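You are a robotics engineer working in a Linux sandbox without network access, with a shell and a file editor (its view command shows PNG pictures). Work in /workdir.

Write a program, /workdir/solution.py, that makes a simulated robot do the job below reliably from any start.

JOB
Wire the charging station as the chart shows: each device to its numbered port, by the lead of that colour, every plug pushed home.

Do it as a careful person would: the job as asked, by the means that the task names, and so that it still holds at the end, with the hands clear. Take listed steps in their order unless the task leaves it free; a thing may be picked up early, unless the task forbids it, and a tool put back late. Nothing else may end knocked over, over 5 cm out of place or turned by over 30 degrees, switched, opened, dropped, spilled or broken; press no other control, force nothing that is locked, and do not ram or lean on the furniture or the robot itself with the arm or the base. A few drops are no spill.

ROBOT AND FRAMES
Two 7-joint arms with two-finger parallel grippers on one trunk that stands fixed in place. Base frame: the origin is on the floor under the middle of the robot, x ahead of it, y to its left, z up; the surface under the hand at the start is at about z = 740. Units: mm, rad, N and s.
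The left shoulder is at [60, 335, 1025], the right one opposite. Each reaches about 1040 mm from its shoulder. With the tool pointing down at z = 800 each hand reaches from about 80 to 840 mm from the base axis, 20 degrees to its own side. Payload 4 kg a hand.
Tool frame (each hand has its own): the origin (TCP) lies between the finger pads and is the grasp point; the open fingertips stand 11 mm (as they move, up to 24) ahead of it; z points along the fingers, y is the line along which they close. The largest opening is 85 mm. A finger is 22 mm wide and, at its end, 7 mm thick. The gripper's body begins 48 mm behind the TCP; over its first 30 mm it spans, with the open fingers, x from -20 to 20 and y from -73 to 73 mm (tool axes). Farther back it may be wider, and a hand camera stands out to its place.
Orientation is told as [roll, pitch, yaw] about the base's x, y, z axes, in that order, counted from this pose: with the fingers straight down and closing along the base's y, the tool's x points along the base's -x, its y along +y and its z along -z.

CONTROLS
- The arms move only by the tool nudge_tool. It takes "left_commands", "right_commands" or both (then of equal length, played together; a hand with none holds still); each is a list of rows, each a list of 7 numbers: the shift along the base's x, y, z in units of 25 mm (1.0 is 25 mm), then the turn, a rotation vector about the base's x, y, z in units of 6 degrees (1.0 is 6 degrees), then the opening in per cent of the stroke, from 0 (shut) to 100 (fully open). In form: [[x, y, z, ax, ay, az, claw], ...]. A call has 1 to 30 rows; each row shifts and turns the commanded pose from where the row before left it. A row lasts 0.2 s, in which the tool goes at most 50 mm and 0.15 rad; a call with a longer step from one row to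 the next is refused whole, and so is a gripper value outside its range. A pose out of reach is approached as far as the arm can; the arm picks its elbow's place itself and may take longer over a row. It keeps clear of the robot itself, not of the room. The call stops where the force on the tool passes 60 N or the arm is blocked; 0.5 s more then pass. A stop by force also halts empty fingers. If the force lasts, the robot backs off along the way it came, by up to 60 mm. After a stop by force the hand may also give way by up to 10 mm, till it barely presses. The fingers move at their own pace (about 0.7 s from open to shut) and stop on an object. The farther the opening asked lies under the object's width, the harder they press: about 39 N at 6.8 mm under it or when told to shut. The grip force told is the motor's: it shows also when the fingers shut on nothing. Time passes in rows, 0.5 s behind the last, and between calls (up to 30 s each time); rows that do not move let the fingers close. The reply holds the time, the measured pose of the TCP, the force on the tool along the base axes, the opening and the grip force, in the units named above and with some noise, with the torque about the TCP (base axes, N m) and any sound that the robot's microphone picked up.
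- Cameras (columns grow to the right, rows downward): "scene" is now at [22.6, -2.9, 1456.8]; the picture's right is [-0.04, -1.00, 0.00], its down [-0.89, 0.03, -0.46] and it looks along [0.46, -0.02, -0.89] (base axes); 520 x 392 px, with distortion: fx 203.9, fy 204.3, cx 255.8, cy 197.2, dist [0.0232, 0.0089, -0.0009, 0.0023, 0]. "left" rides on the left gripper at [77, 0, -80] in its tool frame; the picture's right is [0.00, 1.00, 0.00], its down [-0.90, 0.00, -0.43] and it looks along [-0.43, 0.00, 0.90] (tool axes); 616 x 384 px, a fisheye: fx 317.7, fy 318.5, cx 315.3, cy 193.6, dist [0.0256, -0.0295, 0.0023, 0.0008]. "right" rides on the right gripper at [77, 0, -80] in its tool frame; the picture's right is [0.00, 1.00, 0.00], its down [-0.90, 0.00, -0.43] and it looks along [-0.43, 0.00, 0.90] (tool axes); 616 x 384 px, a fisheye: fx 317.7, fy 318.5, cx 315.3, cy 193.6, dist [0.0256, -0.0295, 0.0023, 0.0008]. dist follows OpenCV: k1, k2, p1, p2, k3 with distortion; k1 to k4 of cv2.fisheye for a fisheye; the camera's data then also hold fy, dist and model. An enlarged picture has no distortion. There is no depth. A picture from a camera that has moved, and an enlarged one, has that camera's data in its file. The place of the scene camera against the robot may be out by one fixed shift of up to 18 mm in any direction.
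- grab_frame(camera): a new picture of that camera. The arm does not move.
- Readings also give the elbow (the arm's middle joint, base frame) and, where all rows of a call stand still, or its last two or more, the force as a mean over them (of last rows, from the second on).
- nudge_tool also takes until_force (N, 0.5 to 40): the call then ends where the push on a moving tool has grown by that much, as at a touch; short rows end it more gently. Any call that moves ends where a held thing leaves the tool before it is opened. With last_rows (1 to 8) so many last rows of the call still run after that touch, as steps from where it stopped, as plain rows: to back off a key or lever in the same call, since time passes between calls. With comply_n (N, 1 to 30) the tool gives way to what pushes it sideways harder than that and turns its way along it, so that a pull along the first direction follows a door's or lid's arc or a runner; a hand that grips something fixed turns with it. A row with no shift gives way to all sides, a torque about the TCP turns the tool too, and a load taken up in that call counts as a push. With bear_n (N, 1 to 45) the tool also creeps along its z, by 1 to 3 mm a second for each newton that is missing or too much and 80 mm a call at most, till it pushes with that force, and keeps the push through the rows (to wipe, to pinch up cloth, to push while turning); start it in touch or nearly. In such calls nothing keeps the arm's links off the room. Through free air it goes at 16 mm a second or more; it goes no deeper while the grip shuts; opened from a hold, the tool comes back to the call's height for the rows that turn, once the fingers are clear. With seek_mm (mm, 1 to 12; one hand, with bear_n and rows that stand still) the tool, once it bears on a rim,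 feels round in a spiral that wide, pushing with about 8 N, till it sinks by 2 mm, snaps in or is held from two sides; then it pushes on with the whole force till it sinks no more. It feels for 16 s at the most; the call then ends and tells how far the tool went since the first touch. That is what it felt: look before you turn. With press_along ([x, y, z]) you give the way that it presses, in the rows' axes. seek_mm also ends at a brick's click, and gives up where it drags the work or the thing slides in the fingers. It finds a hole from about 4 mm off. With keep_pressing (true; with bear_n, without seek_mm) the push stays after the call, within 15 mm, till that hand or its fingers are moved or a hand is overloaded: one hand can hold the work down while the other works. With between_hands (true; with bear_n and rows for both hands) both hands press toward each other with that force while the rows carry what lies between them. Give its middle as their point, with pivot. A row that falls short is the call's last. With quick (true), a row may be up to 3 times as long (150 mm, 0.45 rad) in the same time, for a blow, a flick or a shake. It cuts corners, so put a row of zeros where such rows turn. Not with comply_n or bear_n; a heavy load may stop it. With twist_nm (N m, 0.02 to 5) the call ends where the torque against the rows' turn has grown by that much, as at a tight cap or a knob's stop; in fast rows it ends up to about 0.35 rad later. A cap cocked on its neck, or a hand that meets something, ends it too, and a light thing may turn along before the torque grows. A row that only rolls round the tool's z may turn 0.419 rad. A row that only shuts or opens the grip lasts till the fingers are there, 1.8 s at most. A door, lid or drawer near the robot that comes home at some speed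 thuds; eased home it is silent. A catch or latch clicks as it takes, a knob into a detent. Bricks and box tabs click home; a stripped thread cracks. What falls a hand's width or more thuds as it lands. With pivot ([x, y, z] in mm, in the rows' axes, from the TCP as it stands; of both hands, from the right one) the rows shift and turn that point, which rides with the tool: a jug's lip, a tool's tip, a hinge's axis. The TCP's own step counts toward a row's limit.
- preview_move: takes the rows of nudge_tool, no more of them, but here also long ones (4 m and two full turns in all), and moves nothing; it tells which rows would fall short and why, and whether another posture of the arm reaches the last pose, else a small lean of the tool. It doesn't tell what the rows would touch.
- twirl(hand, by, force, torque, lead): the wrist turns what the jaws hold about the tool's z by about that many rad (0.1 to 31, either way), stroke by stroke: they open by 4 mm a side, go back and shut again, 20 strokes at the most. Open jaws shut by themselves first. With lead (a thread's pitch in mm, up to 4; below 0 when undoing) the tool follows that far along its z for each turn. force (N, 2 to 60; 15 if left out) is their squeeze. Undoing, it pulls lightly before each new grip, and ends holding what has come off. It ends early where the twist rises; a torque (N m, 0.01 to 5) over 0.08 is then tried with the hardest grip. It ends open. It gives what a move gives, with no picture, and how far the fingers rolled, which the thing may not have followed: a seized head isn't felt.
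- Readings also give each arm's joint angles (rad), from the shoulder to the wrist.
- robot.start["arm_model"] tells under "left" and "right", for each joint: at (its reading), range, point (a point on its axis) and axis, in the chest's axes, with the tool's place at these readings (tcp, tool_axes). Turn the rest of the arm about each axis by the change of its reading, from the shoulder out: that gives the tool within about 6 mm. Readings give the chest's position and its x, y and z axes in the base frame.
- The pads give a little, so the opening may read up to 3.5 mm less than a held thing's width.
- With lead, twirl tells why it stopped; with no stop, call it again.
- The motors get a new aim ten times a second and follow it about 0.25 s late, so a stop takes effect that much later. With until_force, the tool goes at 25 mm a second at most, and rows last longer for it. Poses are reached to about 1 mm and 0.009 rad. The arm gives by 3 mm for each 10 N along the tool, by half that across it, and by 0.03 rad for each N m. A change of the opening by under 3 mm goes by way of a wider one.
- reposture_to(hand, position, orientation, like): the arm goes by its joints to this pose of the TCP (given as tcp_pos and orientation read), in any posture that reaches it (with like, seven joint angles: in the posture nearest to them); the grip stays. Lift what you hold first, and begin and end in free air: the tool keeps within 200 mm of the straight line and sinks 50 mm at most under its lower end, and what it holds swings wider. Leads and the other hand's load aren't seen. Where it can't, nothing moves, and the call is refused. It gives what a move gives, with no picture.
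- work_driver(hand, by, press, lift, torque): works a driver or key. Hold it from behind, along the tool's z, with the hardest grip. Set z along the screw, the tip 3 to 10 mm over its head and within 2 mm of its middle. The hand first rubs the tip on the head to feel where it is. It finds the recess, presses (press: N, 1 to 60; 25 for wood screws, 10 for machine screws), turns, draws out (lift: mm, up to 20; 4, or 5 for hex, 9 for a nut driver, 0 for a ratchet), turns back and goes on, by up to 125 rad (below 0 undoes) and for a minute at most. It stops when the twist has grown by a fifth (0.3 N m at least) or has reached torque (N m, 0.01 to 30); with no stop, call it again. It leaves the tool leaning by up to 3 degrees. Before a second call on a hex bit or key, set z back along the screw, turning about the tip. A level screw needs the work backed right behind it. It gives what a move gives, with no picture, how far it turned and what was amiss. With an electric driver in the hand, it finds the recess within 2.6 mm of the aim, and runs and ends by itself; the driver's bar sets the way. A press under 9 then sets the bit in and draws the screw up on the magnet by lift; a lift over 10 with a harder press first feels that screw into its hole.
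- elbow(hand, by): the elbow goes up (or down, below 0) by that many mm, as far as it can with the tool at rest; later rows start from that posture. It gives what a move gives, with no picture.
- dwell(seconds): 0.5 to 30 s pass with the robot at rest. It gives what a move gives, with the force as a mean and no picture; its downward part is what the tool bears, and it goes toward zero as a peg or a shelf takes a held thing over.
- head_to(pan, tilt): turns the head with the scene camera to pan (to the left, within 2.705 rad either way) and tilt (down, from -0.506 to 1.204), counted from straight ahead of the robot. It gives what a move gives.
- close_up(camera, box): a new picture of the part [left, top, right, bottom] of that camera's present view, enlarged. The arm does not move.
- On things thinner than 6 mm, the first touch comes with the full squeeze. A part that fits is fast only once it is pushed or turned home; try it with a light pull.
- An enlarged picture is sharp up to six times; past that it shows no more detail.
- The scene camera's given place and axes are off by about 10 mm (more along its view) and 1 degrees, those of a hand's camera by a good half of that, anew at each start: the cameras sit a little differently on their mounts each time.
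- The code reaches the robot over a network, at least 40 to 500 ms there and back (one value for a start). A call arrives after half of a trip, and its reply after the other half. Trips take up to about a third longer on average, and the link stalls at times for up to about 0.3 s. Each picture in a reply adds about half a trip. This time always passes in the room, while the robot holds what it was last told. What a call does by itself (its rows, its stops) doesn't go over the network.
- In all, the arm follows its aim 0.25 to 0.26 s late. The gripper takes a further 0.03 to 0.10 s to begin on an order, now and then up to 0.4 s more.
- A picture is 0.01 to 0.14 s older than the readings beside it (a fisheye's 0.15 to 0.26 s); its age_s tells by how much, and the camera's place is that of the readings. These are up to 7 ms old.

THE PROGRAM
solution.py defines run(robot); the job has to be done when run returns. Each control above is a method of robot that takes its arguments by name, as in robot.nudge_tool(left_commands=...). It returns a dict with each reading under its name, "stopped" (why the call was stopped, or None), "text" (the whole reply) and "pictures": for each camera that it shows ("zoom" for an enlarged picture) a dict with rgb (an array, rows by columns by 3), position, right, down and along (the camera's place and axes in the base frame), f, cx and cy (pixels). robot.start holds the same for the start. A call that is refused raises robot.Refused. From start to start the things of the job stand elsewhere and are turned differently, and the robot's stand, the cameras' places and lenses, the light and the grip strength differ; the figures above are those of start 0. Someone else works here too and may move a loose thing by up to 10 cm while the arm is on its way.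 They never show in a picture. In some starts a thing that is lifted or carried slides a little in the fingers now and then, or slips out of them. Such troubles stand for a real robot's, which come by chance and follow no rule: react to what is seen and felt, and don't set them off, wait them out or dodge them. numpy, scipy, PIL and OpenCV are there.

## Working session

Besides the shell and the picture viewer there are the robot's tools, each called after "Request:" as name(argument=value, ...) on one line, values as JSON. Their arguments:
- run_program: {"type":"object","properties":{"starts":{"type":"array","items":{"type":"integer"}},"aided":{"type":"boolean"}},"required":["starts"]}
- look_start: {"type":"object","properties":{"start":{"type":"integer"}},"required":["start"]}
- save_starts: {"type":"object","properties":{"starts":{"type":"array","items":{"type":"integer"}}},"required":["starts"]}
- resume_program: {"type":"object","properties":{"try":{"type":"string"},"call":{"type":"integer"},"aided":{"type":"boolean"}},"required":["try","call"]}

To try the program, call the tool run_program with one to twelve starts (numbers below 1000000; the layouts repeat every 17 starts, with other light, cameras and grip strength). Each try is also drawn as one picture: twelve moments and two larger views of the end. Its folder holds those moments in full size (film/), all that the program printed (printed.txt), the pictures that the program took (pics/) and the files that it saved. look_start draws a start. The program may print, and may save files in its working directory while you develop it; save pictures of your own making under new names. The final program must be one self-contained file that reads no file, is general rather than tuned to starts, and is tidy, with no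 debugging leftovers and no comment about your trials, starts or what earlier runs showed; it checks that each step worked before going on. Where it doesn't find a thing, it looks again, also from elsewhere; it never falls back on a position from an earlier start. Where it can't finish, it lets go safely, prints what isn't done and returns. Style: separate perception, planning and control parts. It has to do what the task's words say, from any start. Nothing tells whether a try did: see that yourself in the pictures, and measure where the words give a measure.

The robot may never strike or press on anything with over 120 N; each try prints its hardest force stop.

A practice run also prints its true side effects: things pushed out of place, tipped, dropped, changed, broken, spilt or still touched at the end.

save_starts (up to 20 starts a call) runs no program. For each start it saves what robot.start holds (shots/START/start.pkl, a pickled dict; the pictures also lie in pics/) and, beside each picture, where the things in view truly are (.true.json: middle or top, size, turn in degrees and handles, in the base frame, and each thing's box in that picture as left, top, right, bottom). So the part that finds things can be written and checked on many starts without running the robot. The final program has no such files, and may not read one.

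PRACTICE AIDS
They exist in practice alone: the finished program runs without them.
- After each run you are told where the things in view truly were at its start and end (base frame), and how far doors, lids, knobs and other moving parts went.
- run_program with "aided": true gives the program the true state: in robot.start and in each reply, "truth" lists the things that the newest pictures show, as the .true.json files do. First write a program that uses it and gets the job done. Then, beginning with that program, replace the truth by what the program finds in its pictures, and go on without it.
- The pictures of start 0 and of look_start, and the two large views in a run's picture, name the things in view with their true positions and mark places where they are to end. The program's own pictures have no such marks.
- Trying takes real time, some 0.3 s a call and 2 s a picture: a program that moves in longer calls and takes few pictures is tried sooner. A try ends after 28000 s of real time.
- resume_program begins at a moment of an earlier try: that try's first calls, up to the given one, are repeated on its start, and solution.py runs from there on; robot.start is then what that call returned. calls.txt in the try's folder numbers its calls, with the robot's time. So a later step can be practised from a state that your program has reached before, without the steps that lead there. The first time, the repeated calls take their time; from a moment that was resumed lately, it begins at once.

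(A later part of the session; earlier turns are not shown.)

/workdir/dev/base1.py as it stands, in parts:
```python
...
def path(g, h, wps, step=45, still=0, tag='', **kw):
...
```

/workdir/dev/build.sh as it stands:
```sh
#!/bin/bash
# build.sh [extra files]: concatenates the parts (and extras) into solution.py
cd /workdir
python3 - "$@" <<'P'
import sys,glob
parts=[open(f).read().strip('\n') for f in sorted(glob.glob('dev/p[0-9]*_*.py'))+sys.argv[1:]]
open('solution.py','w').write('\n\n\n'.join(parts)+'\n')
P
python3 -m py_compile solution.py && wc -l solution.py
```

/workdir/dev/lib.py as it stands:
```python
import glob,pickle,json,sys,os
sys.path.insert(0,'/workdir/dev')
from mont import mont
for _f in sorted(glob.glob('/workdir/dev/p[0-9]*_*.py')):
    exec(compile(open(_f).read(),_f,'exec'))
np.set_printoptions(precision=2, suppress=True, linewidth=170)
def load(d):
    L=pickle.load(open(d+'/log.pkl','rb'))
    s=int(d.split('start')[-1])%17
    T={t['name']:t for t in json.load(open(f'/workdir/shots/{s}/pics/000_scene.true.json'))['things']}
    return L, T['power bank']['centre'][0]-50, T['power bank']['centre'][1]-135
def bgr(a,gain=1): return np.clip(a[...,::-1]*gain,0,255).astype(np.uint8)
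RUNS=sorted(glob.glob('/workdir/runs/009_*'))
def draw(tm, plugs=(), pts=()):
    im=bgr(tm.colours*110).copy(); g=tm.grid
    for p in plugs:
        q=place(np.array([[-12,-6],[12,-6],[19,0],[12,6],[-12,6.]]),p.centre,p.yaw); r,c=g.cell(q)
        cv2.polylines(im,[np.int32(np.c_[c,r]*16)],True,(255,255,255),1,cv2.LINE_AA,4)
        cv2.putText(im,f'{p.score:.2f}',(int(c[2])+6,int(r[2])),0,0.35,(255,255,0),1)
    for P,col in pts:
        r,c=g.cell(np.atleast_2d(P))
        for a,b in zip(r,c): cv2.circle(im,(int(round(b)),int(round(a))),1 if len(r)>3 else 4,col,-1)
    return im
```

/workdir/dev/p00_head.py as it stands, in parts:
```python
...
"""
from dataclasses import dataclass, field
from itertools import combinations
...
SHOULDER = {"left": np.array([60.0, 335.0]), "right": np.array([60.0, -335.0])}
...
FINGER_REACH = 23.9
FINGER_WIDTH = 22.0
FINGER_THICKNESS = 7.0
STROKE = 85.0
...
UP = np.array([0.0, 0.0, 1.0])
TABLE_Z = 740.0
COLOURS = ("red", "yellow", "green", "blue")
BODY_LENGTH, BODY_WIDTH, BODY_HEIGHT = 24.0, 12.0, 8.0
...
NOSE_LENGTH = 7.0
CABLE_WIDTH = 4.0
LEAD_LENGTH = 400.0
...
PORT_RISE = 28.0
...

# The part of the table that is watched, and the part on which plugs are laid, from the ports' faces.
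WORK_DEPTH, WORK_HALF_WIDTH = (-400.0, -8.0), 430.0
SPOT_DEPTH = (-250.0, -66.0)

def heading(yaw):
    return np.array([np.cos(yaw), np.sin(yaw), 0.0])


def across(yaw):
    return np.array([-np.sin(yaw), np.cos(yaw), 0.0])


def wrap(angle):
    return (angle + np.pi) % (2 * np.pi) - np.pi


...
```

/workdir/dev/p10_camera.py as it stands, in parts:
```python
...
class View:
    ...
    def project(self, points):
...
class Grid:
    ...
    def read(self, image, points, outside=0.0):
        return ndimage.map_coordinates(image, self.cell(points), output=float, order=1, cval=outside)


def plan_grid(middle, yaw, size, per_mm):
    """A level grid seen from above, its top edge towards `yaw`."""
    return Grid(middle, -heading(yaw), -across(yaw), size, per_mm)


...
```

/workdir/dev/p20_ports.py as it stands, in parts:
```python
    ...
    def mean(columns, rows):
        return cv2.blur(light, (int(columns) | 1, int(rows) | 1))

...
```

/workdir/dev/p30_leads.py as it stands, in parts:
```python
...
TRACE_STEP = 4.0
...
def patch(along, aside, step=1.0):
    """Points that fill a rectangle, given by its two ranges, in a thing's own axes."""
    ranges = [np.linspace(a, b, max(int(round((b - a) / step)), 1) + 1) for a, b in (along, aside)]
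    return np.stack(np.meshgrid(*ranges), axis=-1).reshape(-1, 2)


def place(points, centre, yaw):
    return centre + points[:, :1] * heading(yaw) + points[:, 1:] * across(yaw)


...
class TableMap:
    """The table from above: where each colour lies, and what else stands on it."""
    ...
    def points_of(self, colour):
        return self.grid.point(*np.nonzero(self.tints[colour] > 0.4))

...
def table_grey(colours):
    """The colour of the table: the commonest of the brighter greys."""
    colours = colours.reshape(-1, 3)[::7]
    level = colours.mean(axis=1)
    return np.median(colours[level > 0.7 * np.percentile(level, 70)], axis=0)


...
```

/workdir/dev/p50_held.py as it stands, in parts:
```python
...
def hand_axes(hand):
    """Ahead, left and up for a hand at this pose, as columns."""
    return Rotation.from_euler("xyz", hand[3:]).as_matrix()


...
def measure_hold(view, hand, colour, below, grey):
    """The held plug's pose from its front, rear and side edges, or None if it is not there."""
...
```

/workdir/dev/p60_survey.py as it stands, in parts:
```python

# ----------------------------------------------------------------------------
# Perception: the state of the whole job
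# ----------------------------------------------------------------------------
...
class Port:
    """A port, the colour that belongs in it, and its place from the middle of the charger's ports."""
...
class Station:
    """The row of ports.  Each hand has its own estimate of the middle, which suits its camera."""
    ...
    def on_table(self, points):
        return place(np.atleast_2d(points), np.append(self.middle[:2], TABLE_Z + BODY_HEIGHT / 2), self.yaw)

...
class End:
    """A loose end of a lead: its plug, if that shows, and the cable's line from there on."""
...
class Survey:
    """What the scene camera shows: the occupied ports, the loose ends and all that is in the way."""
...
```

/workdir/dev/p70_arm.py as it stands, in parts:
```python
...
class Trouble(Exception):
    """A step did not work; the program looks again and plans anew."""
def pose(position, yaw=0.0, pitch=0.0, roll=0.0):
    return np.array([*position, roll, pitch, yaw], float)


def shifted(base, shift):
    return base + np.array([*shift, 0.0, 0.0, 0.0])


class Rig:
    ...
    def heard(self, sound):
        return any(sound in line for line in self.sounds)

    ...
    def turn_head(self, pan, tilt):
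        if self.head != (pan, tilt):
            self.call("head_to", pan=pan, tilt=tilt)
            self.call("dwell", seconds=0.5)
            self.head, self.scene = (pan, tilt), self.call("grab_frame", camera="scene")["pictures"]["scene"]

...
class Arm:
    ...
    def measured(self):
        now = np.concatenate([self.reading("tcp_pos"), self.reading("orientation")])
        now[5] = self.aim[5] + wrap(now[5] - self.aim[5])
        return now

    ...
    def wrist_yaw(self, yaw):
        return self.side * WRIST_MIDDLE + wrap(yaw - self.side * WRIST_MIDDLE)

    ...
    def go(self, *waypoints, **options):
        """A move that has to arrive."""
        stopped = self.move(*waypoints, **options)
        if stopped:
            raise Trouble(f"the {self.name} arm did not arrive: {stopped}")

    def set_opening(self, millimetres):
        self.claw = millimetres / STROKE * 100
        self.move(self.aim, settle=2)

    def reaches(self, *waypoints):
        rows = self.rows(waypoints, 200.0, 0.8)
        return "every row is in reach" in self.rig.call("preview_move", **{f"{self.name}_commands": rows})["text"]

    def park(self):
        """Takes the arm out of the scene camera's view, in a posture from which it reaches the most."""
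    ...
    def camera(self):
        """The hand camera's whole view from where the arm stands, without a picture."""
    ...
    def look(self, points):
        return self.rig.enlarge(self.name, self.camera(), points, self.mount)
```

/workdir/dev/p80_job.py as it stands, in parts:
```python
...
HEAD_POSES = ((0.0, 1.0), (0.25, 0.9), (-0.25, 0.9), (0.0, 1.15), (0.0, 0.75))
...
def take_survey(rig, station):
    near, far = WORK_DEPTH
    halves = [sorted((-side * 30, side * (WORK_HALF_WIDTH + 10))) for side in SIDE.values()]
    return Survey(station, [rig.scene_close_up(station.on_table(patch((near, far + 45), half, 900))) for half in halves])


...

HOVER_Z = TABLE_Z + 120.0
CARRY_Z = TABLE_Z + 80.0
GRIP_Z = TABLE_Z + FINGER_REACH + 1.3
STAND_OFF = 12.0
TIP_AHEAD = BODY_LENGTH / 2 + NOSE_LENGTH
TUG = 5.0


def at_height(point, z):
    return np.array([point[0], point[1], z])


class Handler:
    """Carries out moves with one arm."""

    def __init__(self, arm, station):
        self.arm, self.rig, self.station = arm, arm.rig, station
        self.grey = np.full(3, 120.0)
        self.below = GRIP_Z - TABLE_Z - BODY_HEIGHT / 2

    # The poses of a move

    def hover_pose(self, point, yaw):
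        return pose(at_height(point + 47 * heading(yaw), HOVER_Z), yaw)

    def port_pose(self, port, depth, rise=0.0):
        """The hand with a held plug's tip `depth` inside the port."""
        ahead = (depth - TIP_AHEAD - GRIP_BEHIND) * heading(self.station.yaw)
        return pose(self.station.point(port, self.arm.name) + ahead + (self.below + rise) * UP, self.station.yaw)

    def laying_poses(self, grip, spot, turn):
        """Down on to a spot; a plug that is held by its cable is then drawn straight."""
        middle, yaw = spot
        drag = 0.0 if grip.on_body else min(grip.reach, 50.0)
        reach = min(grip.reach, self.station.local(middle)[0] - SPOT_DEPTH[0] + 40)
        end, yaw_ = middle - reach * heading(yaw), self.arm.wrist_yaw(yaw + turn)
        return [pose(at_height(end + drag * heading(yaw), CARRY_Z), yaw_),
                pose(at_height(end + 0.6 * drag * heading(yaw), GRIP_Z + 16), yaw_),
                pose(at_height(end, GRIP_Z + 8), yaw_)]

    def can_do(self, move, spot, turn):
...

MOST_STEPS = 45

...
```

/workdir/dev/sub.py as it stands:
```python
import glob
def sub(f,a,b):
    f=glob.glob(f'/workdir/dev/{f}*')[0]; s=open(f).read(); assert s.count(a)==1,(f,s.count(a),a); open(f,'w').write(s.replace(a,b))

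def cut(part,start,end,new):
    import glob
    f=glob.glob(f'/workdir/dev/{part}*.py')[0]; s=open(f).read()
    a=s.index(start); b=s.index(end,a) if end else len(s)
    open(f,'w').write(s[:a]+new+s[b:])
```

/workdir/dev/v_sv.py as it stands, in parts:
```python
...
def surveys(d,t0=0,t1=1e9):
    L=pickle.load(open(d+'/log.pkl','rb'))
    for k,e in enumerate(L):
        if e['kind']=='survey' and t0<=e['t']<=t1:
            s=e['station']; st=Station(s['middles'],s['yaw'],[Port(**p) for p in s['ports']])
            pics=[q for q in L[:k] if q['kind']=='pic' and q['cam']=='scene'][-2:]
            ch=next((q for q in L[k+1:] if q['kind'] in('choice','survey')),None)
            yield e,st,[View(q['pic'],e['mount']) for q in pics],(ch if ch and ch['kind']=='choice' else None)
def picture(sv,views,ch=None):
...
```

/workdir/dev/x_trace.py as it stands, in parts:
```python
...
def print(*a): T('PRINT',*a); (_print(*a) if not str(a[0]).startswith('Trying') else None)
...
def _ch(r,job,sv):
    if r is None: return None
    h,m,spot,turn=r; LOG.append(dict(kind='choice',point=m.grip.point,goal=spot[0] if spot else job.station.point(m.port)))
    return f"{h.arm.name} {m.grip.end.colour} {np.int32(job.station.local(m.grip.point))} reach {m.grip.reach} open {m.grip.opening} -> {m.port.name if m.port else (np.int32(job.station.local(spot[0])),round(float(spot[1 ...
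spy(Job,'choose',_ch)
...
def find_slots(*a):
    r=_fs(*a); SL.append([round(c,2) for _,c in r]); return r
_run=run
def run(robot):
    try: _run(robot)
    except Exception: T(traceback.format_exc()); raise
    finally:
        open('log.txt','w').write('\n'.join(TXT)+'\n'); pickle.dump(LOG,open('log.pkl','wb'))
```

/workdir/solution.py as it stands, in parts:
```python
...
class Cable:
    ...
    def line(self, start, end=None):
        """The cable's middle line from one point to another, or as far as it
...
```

View /workdir/tmp/a.png

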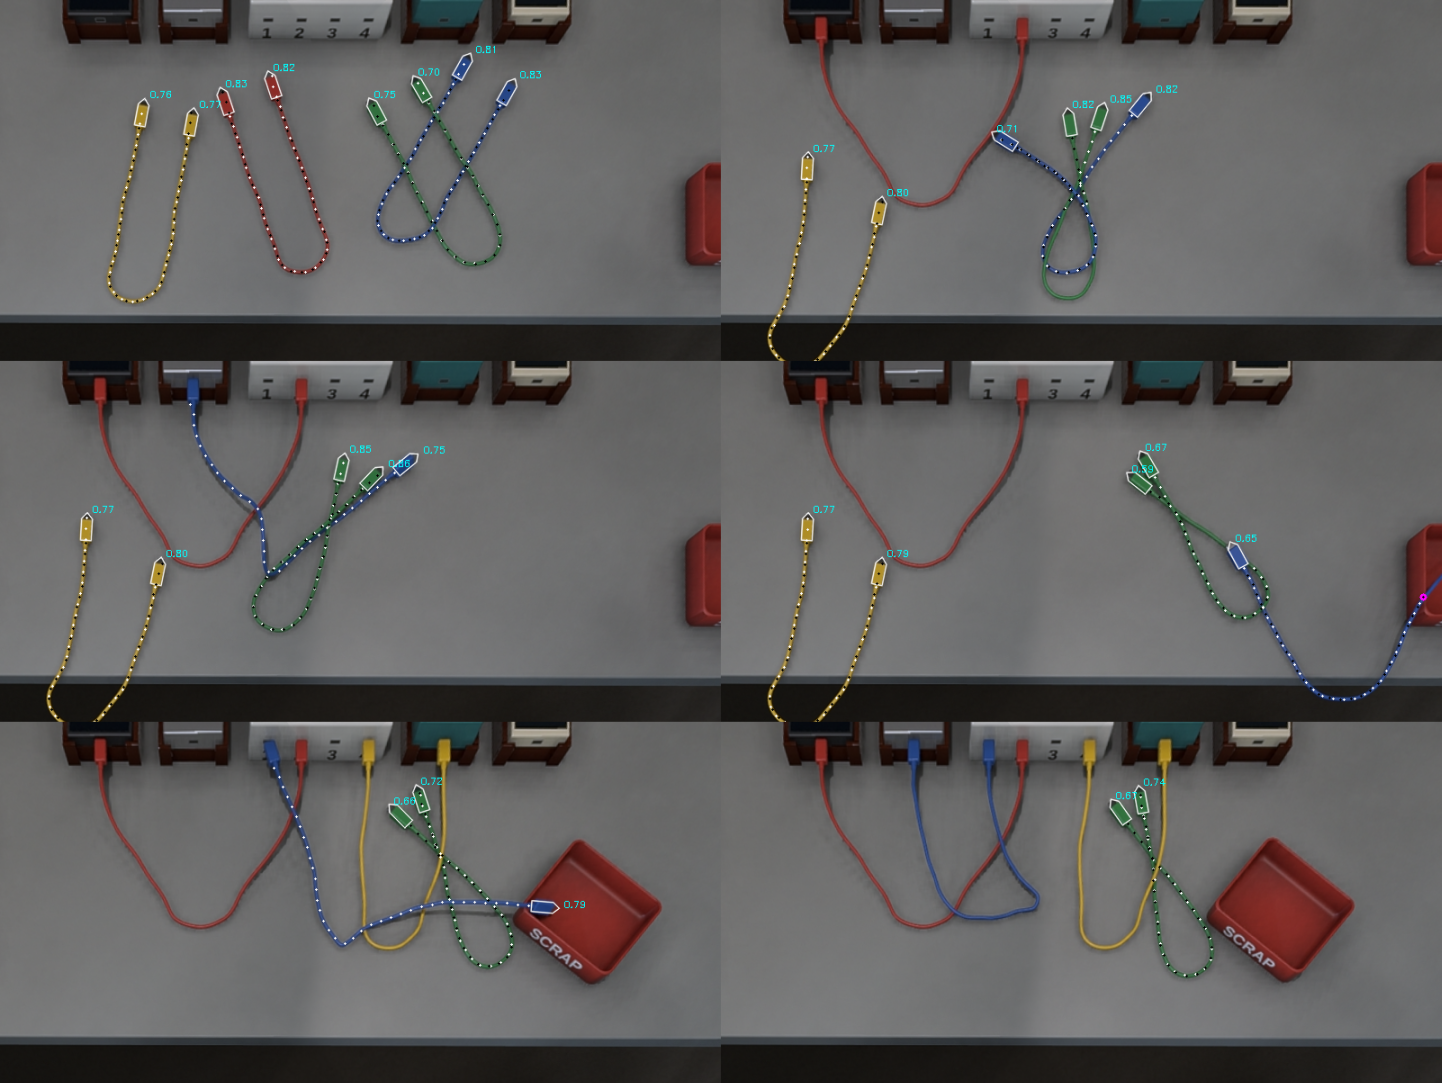

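```bash
cd /workdir; cat > dev/p65_plan.py <<'E'

# ----------------------------------------------------------------------------
# Planning
# ----------------------------------------------------------------------------

GRIP_BEHIND = 3.5
BODY_OPENINGS = (24.0, 18.0)
CABLE_OPENING = 14.0
SHORT_REACH = 62.0
LEASH = 320.0
LOOP_MARGIN = 27.0
CLUTTER_MARGIN = 50.0


@dataclass
class Grip:
    """Where the fingers take a lead.  `yaw` points to the plug's tip; the plug's
    middle is `reach` away.  A crowded grip may put a finger on another cable."""
    end: End
    point: np.ndarray
    yaw: float
    opening: float
    reach: float
    crowded: bool = False

    @property
    def on_body(self):
        return self.reach <= GRIP_BEHIND


@dataclass
class Spot:
    """Where the fingers lay down what they hold, and the way the plug then points."""
    point: np.ndarray
    yaw: float


@dataclass
class Move:
    """Takes a lead by a grip to a port, or else to one of some spots."""
    grip: Grip
    port: Port = None
    spots: list = field(default_factory=list)
    making_way_for: str = None


def in_frame(points, centre, yaw):
    return (points - centre) @ np.column_stack([heading(yaw), across(yaw)])


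def distance_to(things, points):
    return cKDTree(things[:, :2]).query(points[:, :2])[0] if len(things) else np.full(len(points), np.inf)


def distance_to_segments(point, start, ends):
    ways = (ends - start)[:, :2]
    share = np.clip(ways @ (point - start)[:2] / np.maximum((ways ** 2).sum(axis=1), 1e-9), 0, 1)
    return np.linalg.norm(share[:, None] * ways - (point - start)[:2], axis=1)


def fingers_fit(point, yaw, opening, held_width, own, others):
    """Whether the fingers can come down and close there on nothing but the thing between them."""
    def hit(points, inner):
        along, aside = np.abs(in_frame(points, point, yaw)).T
        return np.sum((along < FINGER_WIDTH / 2 + 1.5) & (aside >= inner)
                      & (aside < opening / 2 + FINGER_THICKNESS + 1.5))

    return hit(own, held_width / 2 + 2.5) + hit(others, 0.0) < 3


def knuckles_clear(station, point, yaw):
    """Whether the wider parts of the hand keep off the devices."""
    return station.local(place(patch((-16, 16), (-45, 45), 100), point, yaw))[:, 0].max() < -4


def body_grip(station, end, own, others):
    point = end.plug.centre - GRIP_BEHIND * heading(end.plug.yaw)
    for opening in BODY_OPENINGS:
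        if fingers_fit(point, end.plug.yaw, opening, BODY_WIDTH, own, others) \
                and knuckles_clear(station, point, end.plug.yaw):
            return Grip(end, point, end.plug.yaw, opening, GRIP_BEHIND)
    return None


def cable_grips(station, end, own, others, crowded=False):
    """Places to pinch the cable, from the plug on, some way apart."""
    index = 5 if end.plug else 9
    while index < min(len(end.line) - 3, 0.6 * LEAD_LENGTH / TRACE_STEP):
        forward = end.line[index - 2] - end.line[index + 2]
        point, yaw = end.line[index], np.arctan2(forward[1], forward[0])
        if fingers_fit(point, yaw, CABLE_OPENING + 4, CABLE_WIDTH + 3, own, others) \
                and knuckles_clear(station, point, yaw) and station.local(point)[0] > HAND_DEPTH[0]:
            reach = TRACE_STEP * index + (BODY_LENGTH / 2 + 3 if end.plug else 0)
            yield Grip(end, point, yaw, CABLE_OPENING, reach, crowded)
            index += 6
        index += 1


def loop_outline(station, ports):
    """Round the ways in which a lead may lie between its two ports, in the station's own axes."""
    first, last = (station.local(station.point(port))[1] for port in ports)
    t = np.linspace(0, 1, 40)[:, None]
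    for bulge in np.arange(50.0, LEAD_LENGTH, 5.0):
        corners = np.array([[0, first], [-bulge, first], [-bulge, last], [0, last]]) - [BODY_LENGTH, 0]
        curve = sum(weight * (1 - t) ** (3 - k) * t ** k * corners[k] for k, weight in enumerate((1, 3, 3, 1)))
        if np.linalg.norm(np.diff(curve, axis=0), axis=1).sum() >= LEAD_LENGTH:
            break
    deepest = BODY_LENGTH + np.sqrt(max(LEAD_LENGTH ** 2 - (first - last) ** 2, 0)) / 2
    apex = [[-deepest, (first + last) / 2 + aside] for aside in (-25, 25)]
    return cv2.convexHull(np.vstack([[0, first], curve, apex, [0, last]]).astype(np.float32))


def outside(outline, points):
    """How far points lie outside an outline; below zero inside it."""
    return np.array([-cv2.pointPolygonTest(outline, (float(u), float(v)), True) for u, v in np.atleast_2d(points)])


class Planner:
    """Proposes moves, best first.  The leads with the shortest way go first, so
    that they are fast when the others are carried across.  Before a lead is
    wired, loose plugs are taken from where its loop will lie; a plug that
    cannot be gripped is drawn clear by its cable."""

    def __init__(self, station):
        self.station = station
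        self.loops = {colour: loop_outline(station, [port for port in station.ports if port.colour == colour])
                      for colour in COLOURS}
        self.clearings = dict.fromkeys(COLOURS, 0)
        self.setbacks = []
        self.survey = None

    def note(self, move, worked):
        if move.making_way_for:
            self.clearings[move.making_way_for] += 1
        if not worked:
            self.setbacks.append(move.grip)

    def failures(self, grip):
        return sum(other.end.colour == grip.end.colour and np.linalg.norm(other.point - grip.point) < 10
                   for other in self.setbacks)

    def moves(self, survey):
        self.survey = survey
        for colour in sorted((colour for colour in COLOURS if survey.ends[colour]), key=self.effort):
            yield from self.clearing_moves(colour)
            yield from self.wiring_moves(colour)
            yield from self.freeing_moves(colour)

    def effort(self, colour):
        ends, ports = self.survey.ends[colour], self.survey.ports(colour, False)
        now = sorted(self.station.local(end.point)[1] for end in ends)
        wanted = sorted(self.station.local(self.station.point(port))[1] for port in ports)
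        setbacks = sum(grip.end.colour == colour for grip in self.setbacks)
        return (np.abs(np.subtract(now, wanted)).mean() + 40 * len(self.in_the_way(colour))
                + 100 * max(setbacks - 4, 0) - 500 * (len(ends) == 1))

    def in_the_way(self, colour):
        return [end for other in COLOURS if other != colour for end in self.survey.ends[other]
                if outside(self.loops[colour], self.station.local(end.point))[0] < LOOP_MARGIN]

    def surroundings(self, colour):
        points = self.survey.lead_points
        return points[colour], np.vstack([self.survey.fixtures, *(points[c] for c in COLOURS if c != colour)])

    def plug_grip(self, end):
        if end.plug is None or distance_to(self.survey.clutter, end.point[None])[0] < 20:
            return None
        grip = body_grip(self.station, end, *self.surroundings(end.colour))
        return grip if grip and self.failures(grip) < 2 else None

    def grips(self, end):
        """Ways to take an end, the best first."""
        own, others = self.surroundings(end.colour)
        clear = cable_grips(self.station, end, own, np.vstack([others, self.survey.clutter]))
        crowded = cable_grips(self.station, end, own[:0], np.vstack([self.survey.fixtures, self.survey.clutter]), True)
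        pinches = [grip for grip in (*clear, *crowded) if not self.failures(grip)]
        return [grip for grip in (self.plug_grip(end), *pinches) if grip][:4]

    def clearing_moves(self, colour):
        if self.clearings[colour] >= 5:
            return []
        moves = [Move(grip, spots=self.free_spots(grip, end.point, colour), making_way_for=colour)
                 for end in self.in_the_way(colour) for grip in self.grips(end)
                 if grip.reach < SHORT_REACH and not grip.crowded]
        return sorted((move for move in moves if move.spots),
                      key=lambda move: 5 * move.grip.reach + np.linalg.norm(move.spots[0].point - move.grip.point))

    def wiring_moves(self, colour):
        ends, ports = self.survey.ends[colour], self.survey.ports(colour, False)
        leftward = across(self.station.yaw)

        def cost(move):
            mates = [end for end in ends if end is not move.grip.end]
            if not mates:
                return 0.0
            here, mate = move.grip.point, mates[0].point
            port, other = (self.station.point(p) for p in sorted(ports, key=lambda p: p is not move.port))
            crossed = (here - mate) @ leftward * ((port - other) @ leftward) < 0
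            return (np.linalg.norm(port - here) + 3 * max(np.linalg.norm(port - mate) - LEASH + 60, 0)
                    + 100 * crossed + 150 * self.failures(move.grip))

        grips = [grip for grip in map(self.plug_grip, ends) if grip]
        return sorted((Move(grip, port) for grip in grips for port in ports), key=cost)

    def freeing_moves(self, colour):
        """Moves that lay a plug where it is easy to take, nearer to its port."""
        moves = []
        for end in self.survey.ends[colour]:
            before_port = min((self.before(port) for port in self.survey.ports(colour, False)),
                              key=lambda point: np.linalg.norm(point - end.point))
            for grip in self.grips(end):
                wanted = before_port if grip.on_body else 0.6 * end.point + 0.4 * before_port
                spots = self.free_spots(grip, wanted) if grip.reach < SHORT_REACH else []
                moves.append(Move(grip, spots=spots or self.drawing_spots(grip)))
        return sorted(moves, key=lambda move: move.grip.reach + 1000 * move.grip.crowded)

    def before(self, port):
        return self.station.point(port) - 110 * heading(self.station.yaw)

    def within_bounds(self, grip, points):
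        """Which points the fingers may take a grip to: over bare table, and not so far as to pull its other plug out."""
        depth, aside = self.station.local(points).T
        usable = (depth > HAND_DEPTH[0]) & (depth < HAND_DEPTH[1]) & (np.abs(aside) < WORK_HALF_WIDTH - 40)
        for port in self.survey.ports(grip.end.colour, True):
            usable &= np.linalg.norm(points - self.station.point(port), axis=1) < LEASH + 30 - grip.reach
        return usable & (distance_to(self.survey.clutter, points) > CLUTTER_MARGIN)

    def drawing_spots(self, grip):
        """Spots to which a cable is pulled so that its plug follows."""
        yaws = grip.yaw + np.array([0.0, 0.6, -0.6, 1.2, -1.2, 1.8, -1.8])
        points = np.array([grip.point - 70 * heading(yaw) for yaw in yaws])
        return [Spot(point, grip.yaw + (yaw - grip.yaw) / 2)
                for point, yaw, usable in zip(points, yaws, self.within_bounds(grip, points)) if usable]

    def free_spots(self, grip, wanted, making_way_for=None):
        """Spots that leave a grip's plug lying clear, those that leave it near `wanted` first."""
        survey, station, end = self.survey, self.station, grip.end
        local = patch(PLUG_DEPTH, (-WORK_HALF_WIDTH + 40, WORK_HALF_WIDTH - 40), 8.0)
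        middles = station.on_table(local)
        loose = [other for ends in survey.ends.values() for other in ends if other is not end]
        anchor = ([other.point for other in loose if other.colour == end.colour]
                  + [station.point(port) for port in survey.ports(end.colour, True)])[0]
        halfway = int(LEAD_LENGTH / TRACE_STEP / 2)
        bend = end.line[min(halfway, len(end.line) - 1)]
        ahead, aside = in_frame(middles, bend, station.yaw).T
        yaws = station.yaw + np.clip(np.arctan2(aside, np.maximum(ahead, 100)), -0.5, 0.5)
        points = middles - grip.reach * np.array([heading(yaw) for yaw in yaws])

        room = distance_to(np.vstack([self.surroundings(end.colour)[1], end.line[halfway + 10:], anchor]), middles)
        cost = np.linalg.norm((middles - wanted)[:, :2], axis=1) + 5 * np.maximum(38 - room, 0)
        cost += 3 * np.maximum(np.linalg.norm(middles - anchor, axis=1) - LEASH + 80, 0)
        for colour in COLOURS:
            if colour != end.colour and survey.ends[colour]:
                cost += 40 * (outside(self.loops[colour], local) < LOOP_MARGIN)
        for other in loose:
            cost += 60 * (distance_to_segments(other.point, bend, middles) < 24)
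        usable = (room > 25) & self.within_bounds(grip, points) & (np.linalg.norm(middles - end.point, axis=1) > 20)
        usable &= distance_to(survey.clutter, middles) > CLUTTER_MARGIN
        if making_way_for:
            usable &= outside(self.loops[making_way_for], local) > LOOP_MARGIN + 12

        chosen = []
        for index in np.argsort(cost):
            if usable[index] and all(np.linalg.norm(points[index] - spot.point) > 45 for spot in chosen):
                chosen.append(Spot(points[index], yaws[index]))
                if len(chosen) == 6:
                    break
        return chosen
E
cat > tmp/ed.py <<'E'
import sys; sys.path.insert(0,'/workdir/dev')
from sub import sub,cut
sub('p00','''# The part of the table that is watched, and the part on which plugs are laid, from the ports' faces.
WORK_DEPTH, WORK_HALF_WIDTH = (-400.0, -8.0), 430.0
SPOT_DEPTH = (-250.0, -66.0)''','''# From the ports' faces: the part of the table that is watched, where plugs are laid and where fingers may come down.
WORK_DEPTH, WORK_HALF_WIDTH = (-400.0, -8.0), 430.0
PLUG_DEPTH = (-258.0, -66.0)
HAND_DEPTH = (-298.0, -60.0)''')
cut('p80','HOVER_Z =','# ----------------------------------------------------------------------------\n# The job','''HOVER_Z = TABLE_Z + 120.0
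CARRY_Z = TABLE_Z + 80.0
GRIP_Z = TABLE_Z + FINGER_REACH + 1.3
STAND_OFF = 12.0
TIP_AHEAD = BODY_LENGTH / 2 + NOSE_LENGTH
TUG = 5.0
TIPPING_ROLL = 0.8


def at_height(place_, z):
    """A point or a pose, moved up or down to z."""
    return np.array([*place_[:2], z, *place_[3:]])


class Handler:
    """Carries out moves with one arm."""

    def __init__(self, arm, station):
        self.arm, self.rig, self.station = arm, arm.rig, station
        self.grey = np.full(3, 120.0)
        self.below = GRIP_Z - TABLE_Z - BODY_HEIGHT / 2
        self.tipping_side = arm.side

    # The poses of a move

    def hover_pose(self, point, yaw):
        return pose(at_height(point + 47 * heading(yaw), HOVER_Z), yaw)

    def port_pose(self, port, depth, rise=0.0):
        """The hand with a held plug's tip `depth` inside the port."""
        ahead = (depth - TIP_AHEAD - GRIP_BEHIND) * heading(self.station.yaw)
        return pose(self.station.point(port, self.arm.name) + ahead + (self.below + rise) * UP, self.station.yaw)

    def laying_poses(self, grip, spot, turn):
        """Down on to a spot; a plug that is held by its cable is drawn straight on the way."""
        drag = (0.0 if grip.on_body else min(grip.reach, 50.0)) * heading(spot.yaw)
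        return [pose(at_height(spot.point + share * drag, z), self.arm.wrist_yaw(spot.yaw + turn))
                for share, z in ((1.0, CARRY_Z), (0.6, GRIP_Z + 16), (0.0, GRIP_Z + 8))]

    def can_do(self, move, spot, turn):
        yaw = self.arm.wrist_yaw(move.grip.yaw + turn)
        tighter = yaw - self.arm.side * 0.1
        way = [self.hover_pose(move.grip.point, yaw), pose(at_height(move.grip.point, GRIP_Z - 5), tighter),
               pose(at_height(move.grip.point, CARRY_Z), yaw)]
        if move.port:
            return self.arm.reaches(*way, self.port_pose(move.port, -45, 30), self.port_pose(move.port, 24))
        return self.arm.reaches(*way, *self.laying_poses(move.grip, spot, turn))

    # Taking hold

    def look_down(self, point, yaw, size):
        """A fine map of the surroundings of a point, from right above it."""
        self.arm.go(self.hover_pose(point, yaw), settle=2)
        view = self.arm.look(place(patch((-size / 2, size / 2), (-size / 2, size / 2), size), point, yaw))
        self.grey = table_grey(view.rgb)
        return TableMap(plan_grid(point, yaw, (size, size), 2.5), [view], 0.45)

    def check_grip(self, grip, turn, fixtures):
        """Looks at the lead from above and returns the grip as it has to be now."""
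        colour = grip.end.colour
        level = TABLE_Z + (BODY_HEIGHT - 1 if grip.on_body else CABLE_WIDTH / 2)
        table = self.look_down(at_height(grip.point, level), self.arm.wrist_yaw(grip.yaw + turn), 100)
        own = table.points_of(colour)[::4]
        others = np.vstack([fixtures, *(table.points_of(other)[::4] for other in COLOURS if other != colour)])
        if grip.on_body:
            plugs = [plug for plug in table.plugs(colour) if np.linalg.norm(plug.centre - grip.end.point) < 18]
            plug = min(plugs, key=lambda plug: np.linalg.norm(plug.centre - grip.end.point), default=None)
            if plug is None or np.cos(plug.yaw - grip.yaw) < 0.85:
                raise Trouble(f"the {colour} plug is not where it was seen")
            grip = body_grip(self.station, End(colour, plug, grip.end.line), own, others)
        else:
            near = own[np.linalg.norm((own - grip.point)[:, :2], axis=1) < 10]
            if len(near) < 20:
                raise Trouble(f"the {colour} cable is not where it was seen")
            point = near.mean(axis=0)
            fits = grip.crowded or fingers_fit(point, grip.yaw, grip.opening, CABLE_WIDTH + 4, own, others)
            grip = replace(grip, point=point) if fits else None
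        if grip is None:
            raise Trouble(f"there is no room for the fingers at the {colour} lead")
        return grip

    def feel_down(self, goal):
        """Goes down towards a pose, and on till something is touched; returns whether it was."""
        near = shifted(goal, 9 * UP)
        return bool(self.arm.aim[2] > near[2] and self.arm.move(near, step=5, until_force=3)
                    or self.arm.move(shifted(goal, -9 * UP), step=1.5, until_force=3))

    def take(self, grip, turn):
        """Closes the fingers on the lead, their tips just off the table.  Returns
        whether the plug is held squarely enough for a port."""
        arm = self.arm
        over = pose(at_height(grip.point, CARRY_Z), arm.aim[5] + wrap(grip.yaw + turn - arm.aim[5]))
        arm.claw = grip.opening / STROKE * 100
        arm.go(over, at_height(over, GRIP_Z + 38), step=25)
        touched = self.feel_down(at_height(over, GRIP_Z))
        surface = arm.measured[2] - FINGER_REACH
        if surface > TABLE_Z + 10:
            raise Trouble("the fingers met something above the table")
        arm.go(at_height(over, arm.measured[2] + (1.3 if grip.on_body else 0.7)))
        arm.set_opening(0)
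        self.below = arm.measured[2] - surface - BODY_HEIGHT / 2
        low, high = (BODY_HEIGHT - 2, BODY_WIDTH + 2.2) if grip.on_body else (1.0, CABLE_WIDTH + 2)
        if not low < arm.width < high:
            arm.set_opening(max(grip.opening, arm.width + 5))
            raise Trouble(f"the fingers did not close on the {grip.end.colour} lead alone")
        return touched and surface < TABLE_Z + 2.5 and arm.width > BODY_WIDTH - 1.5

    # Laying down

    def carry(self, *waypoints):
        """Lifts what is held, away from the ports, and moves on with it; stops if the lead tugs."""
        start = self.arm.aim
        if self.station.local(start[:3])[0] > -50:
            start = shifted(start, 8 * UP - 20 * heading(self.station.yaw))
        self.arm.go(start, at_height(start, CARRY_Z), *waypoints, step=20, until_force=TUG)

    def lay(self, grip, spot, turn):
        arm = self.arm
        if not grip.on_body and self.station.local(grip.point)[0] > HAND_DEPTH[0] + 55:
            arm.go(shifted(arm.aim, 8 * UP - 35 * heading(grip.yaw)), step=20, until_force=TUG)
        self.carry(*self.laying_poses(grip, spot, turn))
        if grip.on_body and arm.width < (BODY_HEIGHT + BODY_WIDTH) / 2:
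            self.tip_over()
        else:
            self.put_down()

    def put_down(self):
        self.feel_down(at_height(self.arm.aim, GRIP_Z))
        self.arm.set_opening(self.arm.width + 12)

    def tip_over(self):
        """Lets go of a plug that is held on its edge, so far rolled that it falls flat."""
        arm = self.arm
        for side in (self.tipping_side, -self.tipping_side):
            rolled = pose(at_height(arm.aim[:3] - side * 15 * across(arm.aim[5]), GRIP_Z + 20), arm.aim[5],
                          roll=side * TIPPING_ROLL)
            if arm.reaches(rolled, at_height(rolled, GRIP_Z - 5)):
                self.tipping_side = -side
                arm.go(at_height(arm.aim, GRIP_Z + 20), rolled)
                self.feel_down(at_height(rolled, GRIP_Z))
                arm.go(shifted(arm.aim, 4 * UP))
                arm.set_opening(arm.width + 10)
                arm.move(shifted(arm.aim, 20 * hand_axes(arm.aim)[:, 2]), step=5, until_force=TUG)
                return
        self.put_down()

    def rise(self):
        """Lifts the hand, and opens it wide as soon as it is above the cables, so that nothing stays in it."""
        arm = self.arm
        if arm.aim[2] < CARRY_Z:
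            arm.move(at_height(arm.aim, arm.aim[2] + 22), step=5, until_force=3)
        arm.set_opening(max(arm.width, 46))
        arm.move(pose(at_height(arm.aim[:3], max(arm.aim[2], HOVER_Z)), arm.aim[5]), step=25)

    def withdraw(self):
        """Lifts the hand clear, laying down first what it may still hold, and parks it."""
        arm = self.arm
        if arm.claw == 0 and arm.width > 1.0:
            depth = self.station.local(arm.aim[:3])[0]
            if depth > -85:
                arm.move(shifted(arm.aim, -(85 + depth) * heading(self.station.yaw)), step=5, until_force=2 * TUG)
            self.put_down()
        self.rise()
        arm.park()

    # Plugging in

    def see_hold(self, colour):
        hand = self.arm.measured
        ahead, left, up = hand_axes(hand).T
        view = self.arm.look([hand[:3] + x * ahead + y * left - self.below * up for x in (-28, 55) for y in (-16, 16)])
        return view, measure_hold(view, hand, colour, self.below, self.grey)

    def line_up(self, port):
        """Sees the plug and the port in one picture.  Returns the pose that
        puts the tip in the port's mouth, or None if the plug sits badly."""
        arm, yaw = self.arm, self.station.yaw
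        view, hold = self.see_hold(port.colour)
        if hold is None or abs(hold.pitch) > 0.16 or abs(hold.ahead - GRIP_BEHIND) > 4:
            return None
        mouth = at_height(self.station.point(port, arm.name), TABLE_Z + PORT_RISE)
        for point, contrast in find_slots(view, mouth, yaw, (15, 20), 1):
            if contrast > 0.3:
                mouth = view.hit(view.project(point), mouth, UP)
        tilt = hold.pitch if abs(hold.pitch) > 0.05 else 0.0
        tip = np.array([hold.ahead + TIP_AHEAD * np.cos(tilt), hold.left, -hold.below - TIP_AHEAD * np.sin(tilt)])
        return pose(mouth - hand_axes(pose(mouth, yaw, -tilt)) @ tip, yaw, -tilt)

    def depth(self, mouth):
        return float((self.arm.measured[:3] - mouth[:3]) @ heading(self.station.yaw))

    def push_home(self, mouth):
        """Pushes till the plug snaps in or stands firm at its full depth; returns whether it did."""
        self.rig.sounds.clear()
        for force in (14.0, 20.0):
            way = (14 + 0.7 * force) * heading(self.station.yaw)
            self.arm.move(shifted(self.arm.aim, way), step=1.0, until_force=force)
            if self.rig.heard("snap"):
                return True
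            if self.depth(mouth) < 3.0:
                return False
        return self.depth(mouth) > NOSE_LENGTH - 1.0

    def insert(self, port):
        """Brings the held plug to the port and pushes it home; returns whether that worked."""
        arm, forward = self.arm, heading(self.station.yaw)
        centring = 0.25 * ((arm.camera().origin - arm.measured[:3]) @ across(arm.aim[5])) * across(self.station.yaw)
        self.carry(self.port_pose(port, -45, 30), self.port_pose(port, -STAND_OFF - 12))
        arm.go(shifted(self.port_pose(port, -STAND_OFF), centring), step=6, settle=2)
        for rise in (0.0, 1.7, -1.7):
            mouth = self.line_up(port)
            if mouth is None:
                return False
            mouth = shifted(mouth, rise * UP)
            arm.go(shifted(mouth, -5 * forward), step=4, settle=2)
            error = (arm.aim - arm.measured)[:3]
            arm.go(shifted(arm.aim, 2 * forward + error - (error @ forward) * forward), step=2)
            if self.push_home(mouth):
                return True
            arm.go(shifted(mouth, -STAND_OFF * forward + centring - rise * UP), step=4, settle=2)
        return False

    def let_go(self):
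        self.arm.move(shifted(self.arm.aim, -0.5 * heading(self.station.yaw)))
        self.arm.set_opening(BODY_WIDTH + 9)

    # Whole moves

    def carry_out(self, move, spot, turn, planner):
        """Returns whether the move did what it was meant to."""
        self.arm.claw = move.grip.opening / STROKE * 100
        grip = self.check_grip(move.grip, turn, planner.survey.fixtures)
        square = self.take(grip, turn)
        if move.port and square and self.insert(move.port):
            self.let_go()
            move.port.home = True
            return True
        if move.port:
            spot = next((spot for spot in planner.free_spots(move.grip, planner.before(move.port))
                         if self.arm.reaches(*self.laying_poses(grip, spot, turn))), None)
            if spot is None:
                raise Trouble("there is no room to lay the plug down")
        self.lay(grip, spot, turn)
        return move.port is None

    def inspect(self, port):
        """The plug in a port as seen from above, or None."""
        yaw = self.station.yaw
        seat = self.station.point(port, self.arm.name) - BODY_LENGTH / 2 * heading(yaw)
        table = self.look_down(seat + (BODY_HEIGHT / 2 - 1) * UP, yaw, 80)
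        fitting = [plug for plug in table.plugs(port.colour)
                   if np.linalg.norm((plug.centre - seat)[:2]) < 10 and np.cos(plug.yaw - yaw) > 0.95]
        return fitting[0] if fitting else None

    def make_sure(self, port):
        """Looks at a plug in its port, and pushes it again unless it is home."""
        arm, yaw = self.arm, self.station.yaw
        arm.claw = 25.0
        plug = self.inspect(port)
        if plug is None:
            port.home = False
            raise Trouble(f"no {port.colour} plug shows in {port.name}")
        gap = (self.station.point(port, arm.name) - plug.centre) @ heading(yaw) - BODY_LENGTH / 2
        if port.home and gap < 2.0:
            return
        port.home = False
        grip = pose(at_height(plug.centre - GRIP_BEHIND * heading(yaw), GRIP_Z + PORT_RISE - BODY_HEIGHT / 2), yaw)
        arm.go(shifted(grip, 40 * UP))
        arm.go(grip, step=4, until_force=3)
        arm.set_opening(0)
        if abs(arm.width - BODY_WIDTH) < 2.5:
            port.home = self.push_home(shifted(grip, (gap - NOSE_LENGTH - 1.0) * heading(yaw)))
        self.let_go()
        self.rise()


''')
sub('p00','from dataclasses import dataclass, field','from dataclasses import dataclass, field, replace')
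cut('p80','MOST_STEPS = 45','def run(robot)','''MOST_STEPS = 60


class Job:
    def __init__(self, rig, station):
        self.rig, self.station = rig, station
        self.planner = Planner(station)
        self.handlers = [Handler(arm, station) for arm in rig.arms.values()]

    def nearest_first(self, *points):
        return sorted(self.handlers, key=lambda handler: max(
            np.linalg.norm(point[:2] - SHOULDER[handler.arm.name]) for point in points))

    def choose(self, survey):
        """The planner's best move that a hand can reach, as (handler, move, spot, turn of the hand)."""
        for move in self.planner.moves(survey):
            for spot in [None] if move.port else move.spots:
                goal = self.station.point(move.port) if move.port else spot.point
                for turn in (0.0,) if move.port else (0.0, np.pi):
                    for handler in self.nearest_first(move.grip.point, goal):
                        if handler.can_do(move, spot, turn):
                            return handler, move, spot, turn
        return None

    @staticmethod
    def attempt(action, *arguments):
        """Runs an action and returns its result, or False if it ran into trouble."""
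        try:
            return action(*arguments)
        except Trouble as trouble:
            print(f"Trying again: {trouble}.")
            return False

    def check_ports(self, ports):
        for handler in self.handlers:
            own = [port for port in ports if self.nearest_first(self.station.point(port))[0] is handler]
            for port in sorted(own, key=lambda port: -handler.arm.side * port.offset @ across(self.station.yaw)):
                if self.attempt(handler.make_sure, port) is False:
                    self.attempt(handler.withdraw)
            self.attempt(handler.arm.park)

    def work(self):
        """Looks, makes one move and looks again, until all plugs have been seen to be home."""
        checked, other_views = False, list(HEAD_POSES[1:])
        for _ in range(MOST_STEPS):
            survey = take_survey(self.rig, self.station)
            unsure = [port for port in self.station.ports if port.occupied and not port.home]
            if all(port.home for port in self.station.ports):
                if checked:
                    return
                self.check_ports(self.station.ports)
                checked = True
                continue
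            checked = False
            choice = self.attempt(self.choose, survey)
            if choice:
                handler, move, spot, turn = choice
                self.planner.note(move, self.attempt(handler.carry_out, move, spot, turn, self.planner))
                self.attempt(handler.withdraw)
            elif unsure:
                self.check_ports(unsure)
            elif other_views:
                self.rig.turn_head(*other_views.pop(0))
                self.planner.setbacks.clear()
            else:
                return


''')
s=open('/workdir/dev/x_trace.py').read()
s=s.replace("goal=spot[0] if spot","goal=spot.point if spot").replace("job.station.local(spot[0])),round(float(spot[1]),2))} for {m.for_lead}","job.station.local(spot.point)).tolist(),round(float(spot.yaw),2))} for {m.making_way_for}{' CROWDED' if m.grip.crowded else ''}")
s=s.replace("""_run=run""","""import os
_fst=find_station
def find_station(rig):
    if rig.robot.start['time_s']>0:
        d,n=open('/workdir/tmp/resume.txt').read().split()
        e=[e for e in pickle.load(open(f'/workdir/runs/{d}/log.pkl','rb')) if e['kind']=='survey' and e['n']<=int(n)][-1]; s=e['station']
        rig.scene_mount=e['mount']
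        for h,m in e['mounts'].items(): rig.arms[h].mount=m
        rig.turn_head(*HEAD_POSES[0])
        return Station(s['middles'],s['yaw'],[Port(**p) for p in s['ports']])
    return _fst(rig)
_run=run""")
open('/workdir/dev/x_trace.py','w').write(s)
E
python3 tmp/ed.py && dev/build.sh dev/x_trace.py && cat > tmp/t2.py <<'E'
import sys,time; sys.path.insert(0,'/workdir/dev')
from v_sv import *
for d in ('runs/013_start14','runs/013_start0'):
  for e,st,views,ch in surveys(d):
    if int(e['t']) not in (92,267,474,1338,1532,65,229,935): continue
    sv=Survey(st,views); pl=Planner(st); t=time.process_time()
    ms=[]
    for m in pl.moves(sv):
        ms.append(m)
        if len(ms)==3: break
    print(d,e['t'],round(time.process_time()-t,1),{c:int(pl.effort(c)) for c in COLOURS if sv.ends[c]})
    for m in ms: print('   ',m.grip.end.colour,np.int32(st.local(m.grip.point)),m.grip.reach,m.grip.crowded,m.port and m.port.name,[np.int32(st.local(s.point)).tolist() for s in m.spots[:3]],m.making_way_for)
E
python3 tmp/t2.py
```

```text
1678 solution.py
runs/013_start14 92.8 0.3 {'red': 162, 'yellow': 340, 'green': 163, 'blue': 402}
    yellow [-91 193] 3.5 False None [[-125, 253], [-77, 269], [-165, 230]] red
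    yellow [-101  138] 3.5 False None [[-141, 245], [-101, 269], [-229, 175]] red
    yellow [-122  199] 35.0 False None [[-156, 246], [-107, 261], [-196, 226]] red
runs/013_start14 267.9 0.2 {'yellow': 389, 'green': 163, 'blue': 282}
    blue [ -66 -210] 3.5 False None [[-69, -268], [-117, -260], [-157, -237]] green
    blue [ -94 -195] 35.0 False None [[-96, -253], [-144, -245], [-184, -221]] green
    green [-88 -69] 3.5 False the charger's port 3 [] None
runs/013_start14 474.4 0.3 {'yellow': 389, 'green': 103, 'blue': 421}
    green [-121 -149] 43.0 False None [[-135, -100], [-135, -44], [-183, -52]] None
    green [-123 -151] 55.0 False None [[-138, -98], [-138, -50], [-186, -58]] None
    green [-167 -172] 95.0 False None [[-232, -199], [-205, -231], [-236, -158]] None
runs/013_start14 1338.2 0.1 {'green': 97, 'blue': -113}
    blue [-172  -95] 159.0 False None [[-157, -26], [-121, -47], [-103, -84]] None
    blue [-197  -19] 247.0 False None [] None
    blue [-161 -217] 35.0 True None [[-153, -79], [-202, -73], [-260, -31]] None
runs/013_start14 1532.4 0.2 {'green': 96}
    green [-186 -135] 139.0 False None [[-255, -143], [-248, -102], [-218, -73]] None
    green [-188 -135] 139.0 False None [[-257, -143], [-240, -181], [-250, -102]] None
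    green [-213 -139] 167.0 False None [[-256, -195], [-258, -85], [-220, -70]] None
runs/013_start0 65.2 0.3 {'red': 195, 'yellow': 279, 'green': 201, 'blue': 441}
    yellow [-47 133] 3.5 False None [[-77, 268], [-125, 253], [-165, 229]] red
    yellow [-59  78] 3.5 False None [[-213, 41], [-149, 1], [-181, 213]] red
    yellow [-77 139] 35.0 False None [[-104, 253], [-152, 237], [-192, 214]] red
runs/013_start0 229.4 0.2 {'yellow': 370, 'green': 161, 'blue': 361}
    blue [ -85 -251] 3.5 False None [[-101, -268], [-69, -300], [-141, -245]] green
    blue [ -64 -199] 3.5 False None [[-109, -284], [-69, -308], [-157, -268]] green
    blue [-114 -240] 35.0 False None [[-128, -253], [-96, -285], [-168, -229]] green
runs/013_start0 935.1 0.1 {'blue': -245}
    blue [-186  -76] 43.0 False None [[-239, 4], [-239, -43], [-135, 20]] None
    blue [-172   -9] 111.0 False None [[-159, 58], [-200, 54], [-122, 39]] None
    blue [-165   45] 167.0 False None [[-135, 108], [-105, 80], [-95, 40]] None
```

```bash
cd /workdir; cat > tmp/ed.py <<'E'
import sys; sys.path.insert(0,'/workdir/dev')
from sub import sub,cut
sub('p65','''            cost += 60 * (distance_to_segments(other.point, bend, middles) < 24)
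''','''            cost += 60 * (distance_to_segments(other.point, bend, middles) < 24)
            if other.colour != end.colour:
                cost += 25 * np.any([distance_to_segments(at, bend, middles) < 9 for at in other.line[::4]], axis=0)
''')
E
python3 tmp/ed.py; dev/build.sh dev/x_trace.py; echo "013_start14 193" > tmp/resume.txt; sed -n '189,196p' runs/013_start14/calls.txt | cut -c1-100
cat > dev/brief.sh <<'E'
#!/bin/bash
# brief.sh rundir [full]: the steps of a run
if [ "$2" = full ]; then pat='XXXX'; else pat='measure_hold|line_up|check_grip|fit_charger|find_station|take_survey|inspect'; fi
grep -E -v '^ *[0-9.]+    [^ ]' $1/log.txt | grep -E -v "$pat" | sed 's/array(//g; s/, dtype=int32)//g; s/take_survey//; s/ for None//; s/ turn 0.0//; s/reach 3.5 //; s/open 24.0 //; s/the charger.s //; s/ from the left//; s/choose //' | cut -c1-170
grep -h heard $1/log.txt | grep -v 'heard: snap$' | sed 's/\[.*heard/heard/'
E
chmod +x dev/brief.sh
```

```text
1680 solution.py
189 392.4 s nudge_tool
190 393.6 s nudge_tool
191 397.4 s nudge_tool
192 397.8 s close_up
193 398.3 s close_up
194 400.7 s preview_move
195 404.7 s nudge_tool
196 405.1 s close_up
```

Request:
resume_program(try="013_start14", call=193, aided=true)

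```text
start 14: the program crashed; ended at 406 s after 9 calls; force stops 0; side effects: none; picture: runs/014_start14/film.png
truly, at the start (base frame, mm): red lead middle [413.0, -76.0, 742.0]; red plug middle [514.0, -11.0, 744.0], turned -71.0 degrees; red plug middle [532.0, -64.0, 744.0], turned -71.0 degrees; blue lead middle [438.0, -239.0, 743.0]; blue plug middle [553.0, -273.0, 744.0], turned -119.0 degrees; blue plug middle [525.0, -322.0, 744.0], turned -119.0 degrees; yellow lead middle [380.0, 77.0, 742.0]; yellow plug middle [500.0, 83.0, 744.0], turned -101.0 degrees; yellow plug middle [489.0, 28.0, 744.0], turned -101.0 degrees; green lead middle [414.0, -260.0, 744.0]; green plug middle [503.0, -179.0, 745.0], turned -62.0 degrees; green plug middle [528.0, -228.0, 745.0], turned -60.0 degrees; pocket router middle [639.0, -345.0, 768.0], turned -90.0 degrees; travel speaker middle [633.0, -245.0, 775.0], turned -90.0 degrees; power bank middle [640.0, 25.0, 768.0], turned -90.0 degrees; scrap tray middle [385.0, -580.0, 755.0], turned -90.0 degrees
truly, at the end (base frame, mm): red lead middle [473.0, 17.0, 754.0]; red plug middle [578.0, 125.0, 768.0], turned -90.0 degrees; red plug middle [578.0, -92.0, 768.0], turned -90.0 degrees; blue lead middle [464.0, -61.0, 750.0]; blue plug middle [494.0, -205.0, 744.0], turned -155.0 degrees; blue plug middle [578.0, 25.0, 768.0], turned -90.0 degrees; yellow lead middle [304.0, 134.0, 741.0]; yellow plug middle [440.0, 144.0, 744.0], turned -94.0 degrees; yellow plug middle [391.0, 64.0, 744.0], turned -102.0 degrees; green lead middle [414.0, -79.0, 745.0]; green plug middle [509.0, -134.0, 744.0], turned 66.0 degrees; green plug middle [494.0, -162.0, 745.0], turned 36.0 degrees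; travel speaker middle [633.0, -245.0, 775.0], turned -90.0 degrees; pocket router middle [639.0, -345.0, 768.0], turned -90.0 degrees; switch module middle [346.0, 557.0, 752.0], turned -92.0 degrees; switch module middle [346.0, 504.0, 752.0], turned -86.0 degrees
Traceback (most recent call last):
  File "solution.py", line 1677, in run
    try: _run(robot)
         ~~~~^^^^^^^
  File "solution.py", line 1610, in run
    Job(rig, station).work()
    ~~~~~~~~~~~~~~~~~~~~~~^^
  File "solution.py", line 1586, in work
    self.planner.note(move, self.attempt(handler.carry_out, move, spot, turn, self.planner))
                            ~~~~~~~~~~~~^^^^^^^^^^^^^^^^^^^^^^^^^^^^^^^^^^^^^^^^^^^^^^^^^^^
  File "solution.py", line 1557, in attempt
    return action(*arguments)
  File "solution.py", line 1480, in carry_out
    grip = self.check_grip(move.grip, turn, planner.survey.fixtures)
  File "solution.py", line 1643, in g
    r=f(*a,**k); T(name,fmt(r,*a)); return r
  File "solution.py", line 1310, in check_grip
    table = self.look_down(at_height(grip.point, level), self.arm.wrist_yaw(grip.yaw + turn), 100)
  File "solution.py", line 1302, in look_down
    view = self.arm.look(place(patch((-size / 2, size / 2), (-size / 2, size / 2), size), point, yaw))
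  File "solution.py", line 1116, in look
    return self.rig.enlarge(self.name, self.camera(), points, self.mount)
                                       ~~~~~~~~~~~^^
  File "solution.py", line 1111, in camera
    picture = dict(self.rig.robot.start["pictures"][self.name], position=now[:3] + axes @ CAMERA_IN_TOOL,
                   ~~~~~~~~~~~~~~~~~~~~~~~~~~~~~~~~^^^^^^^^^^^
KeyError: 'right'
```

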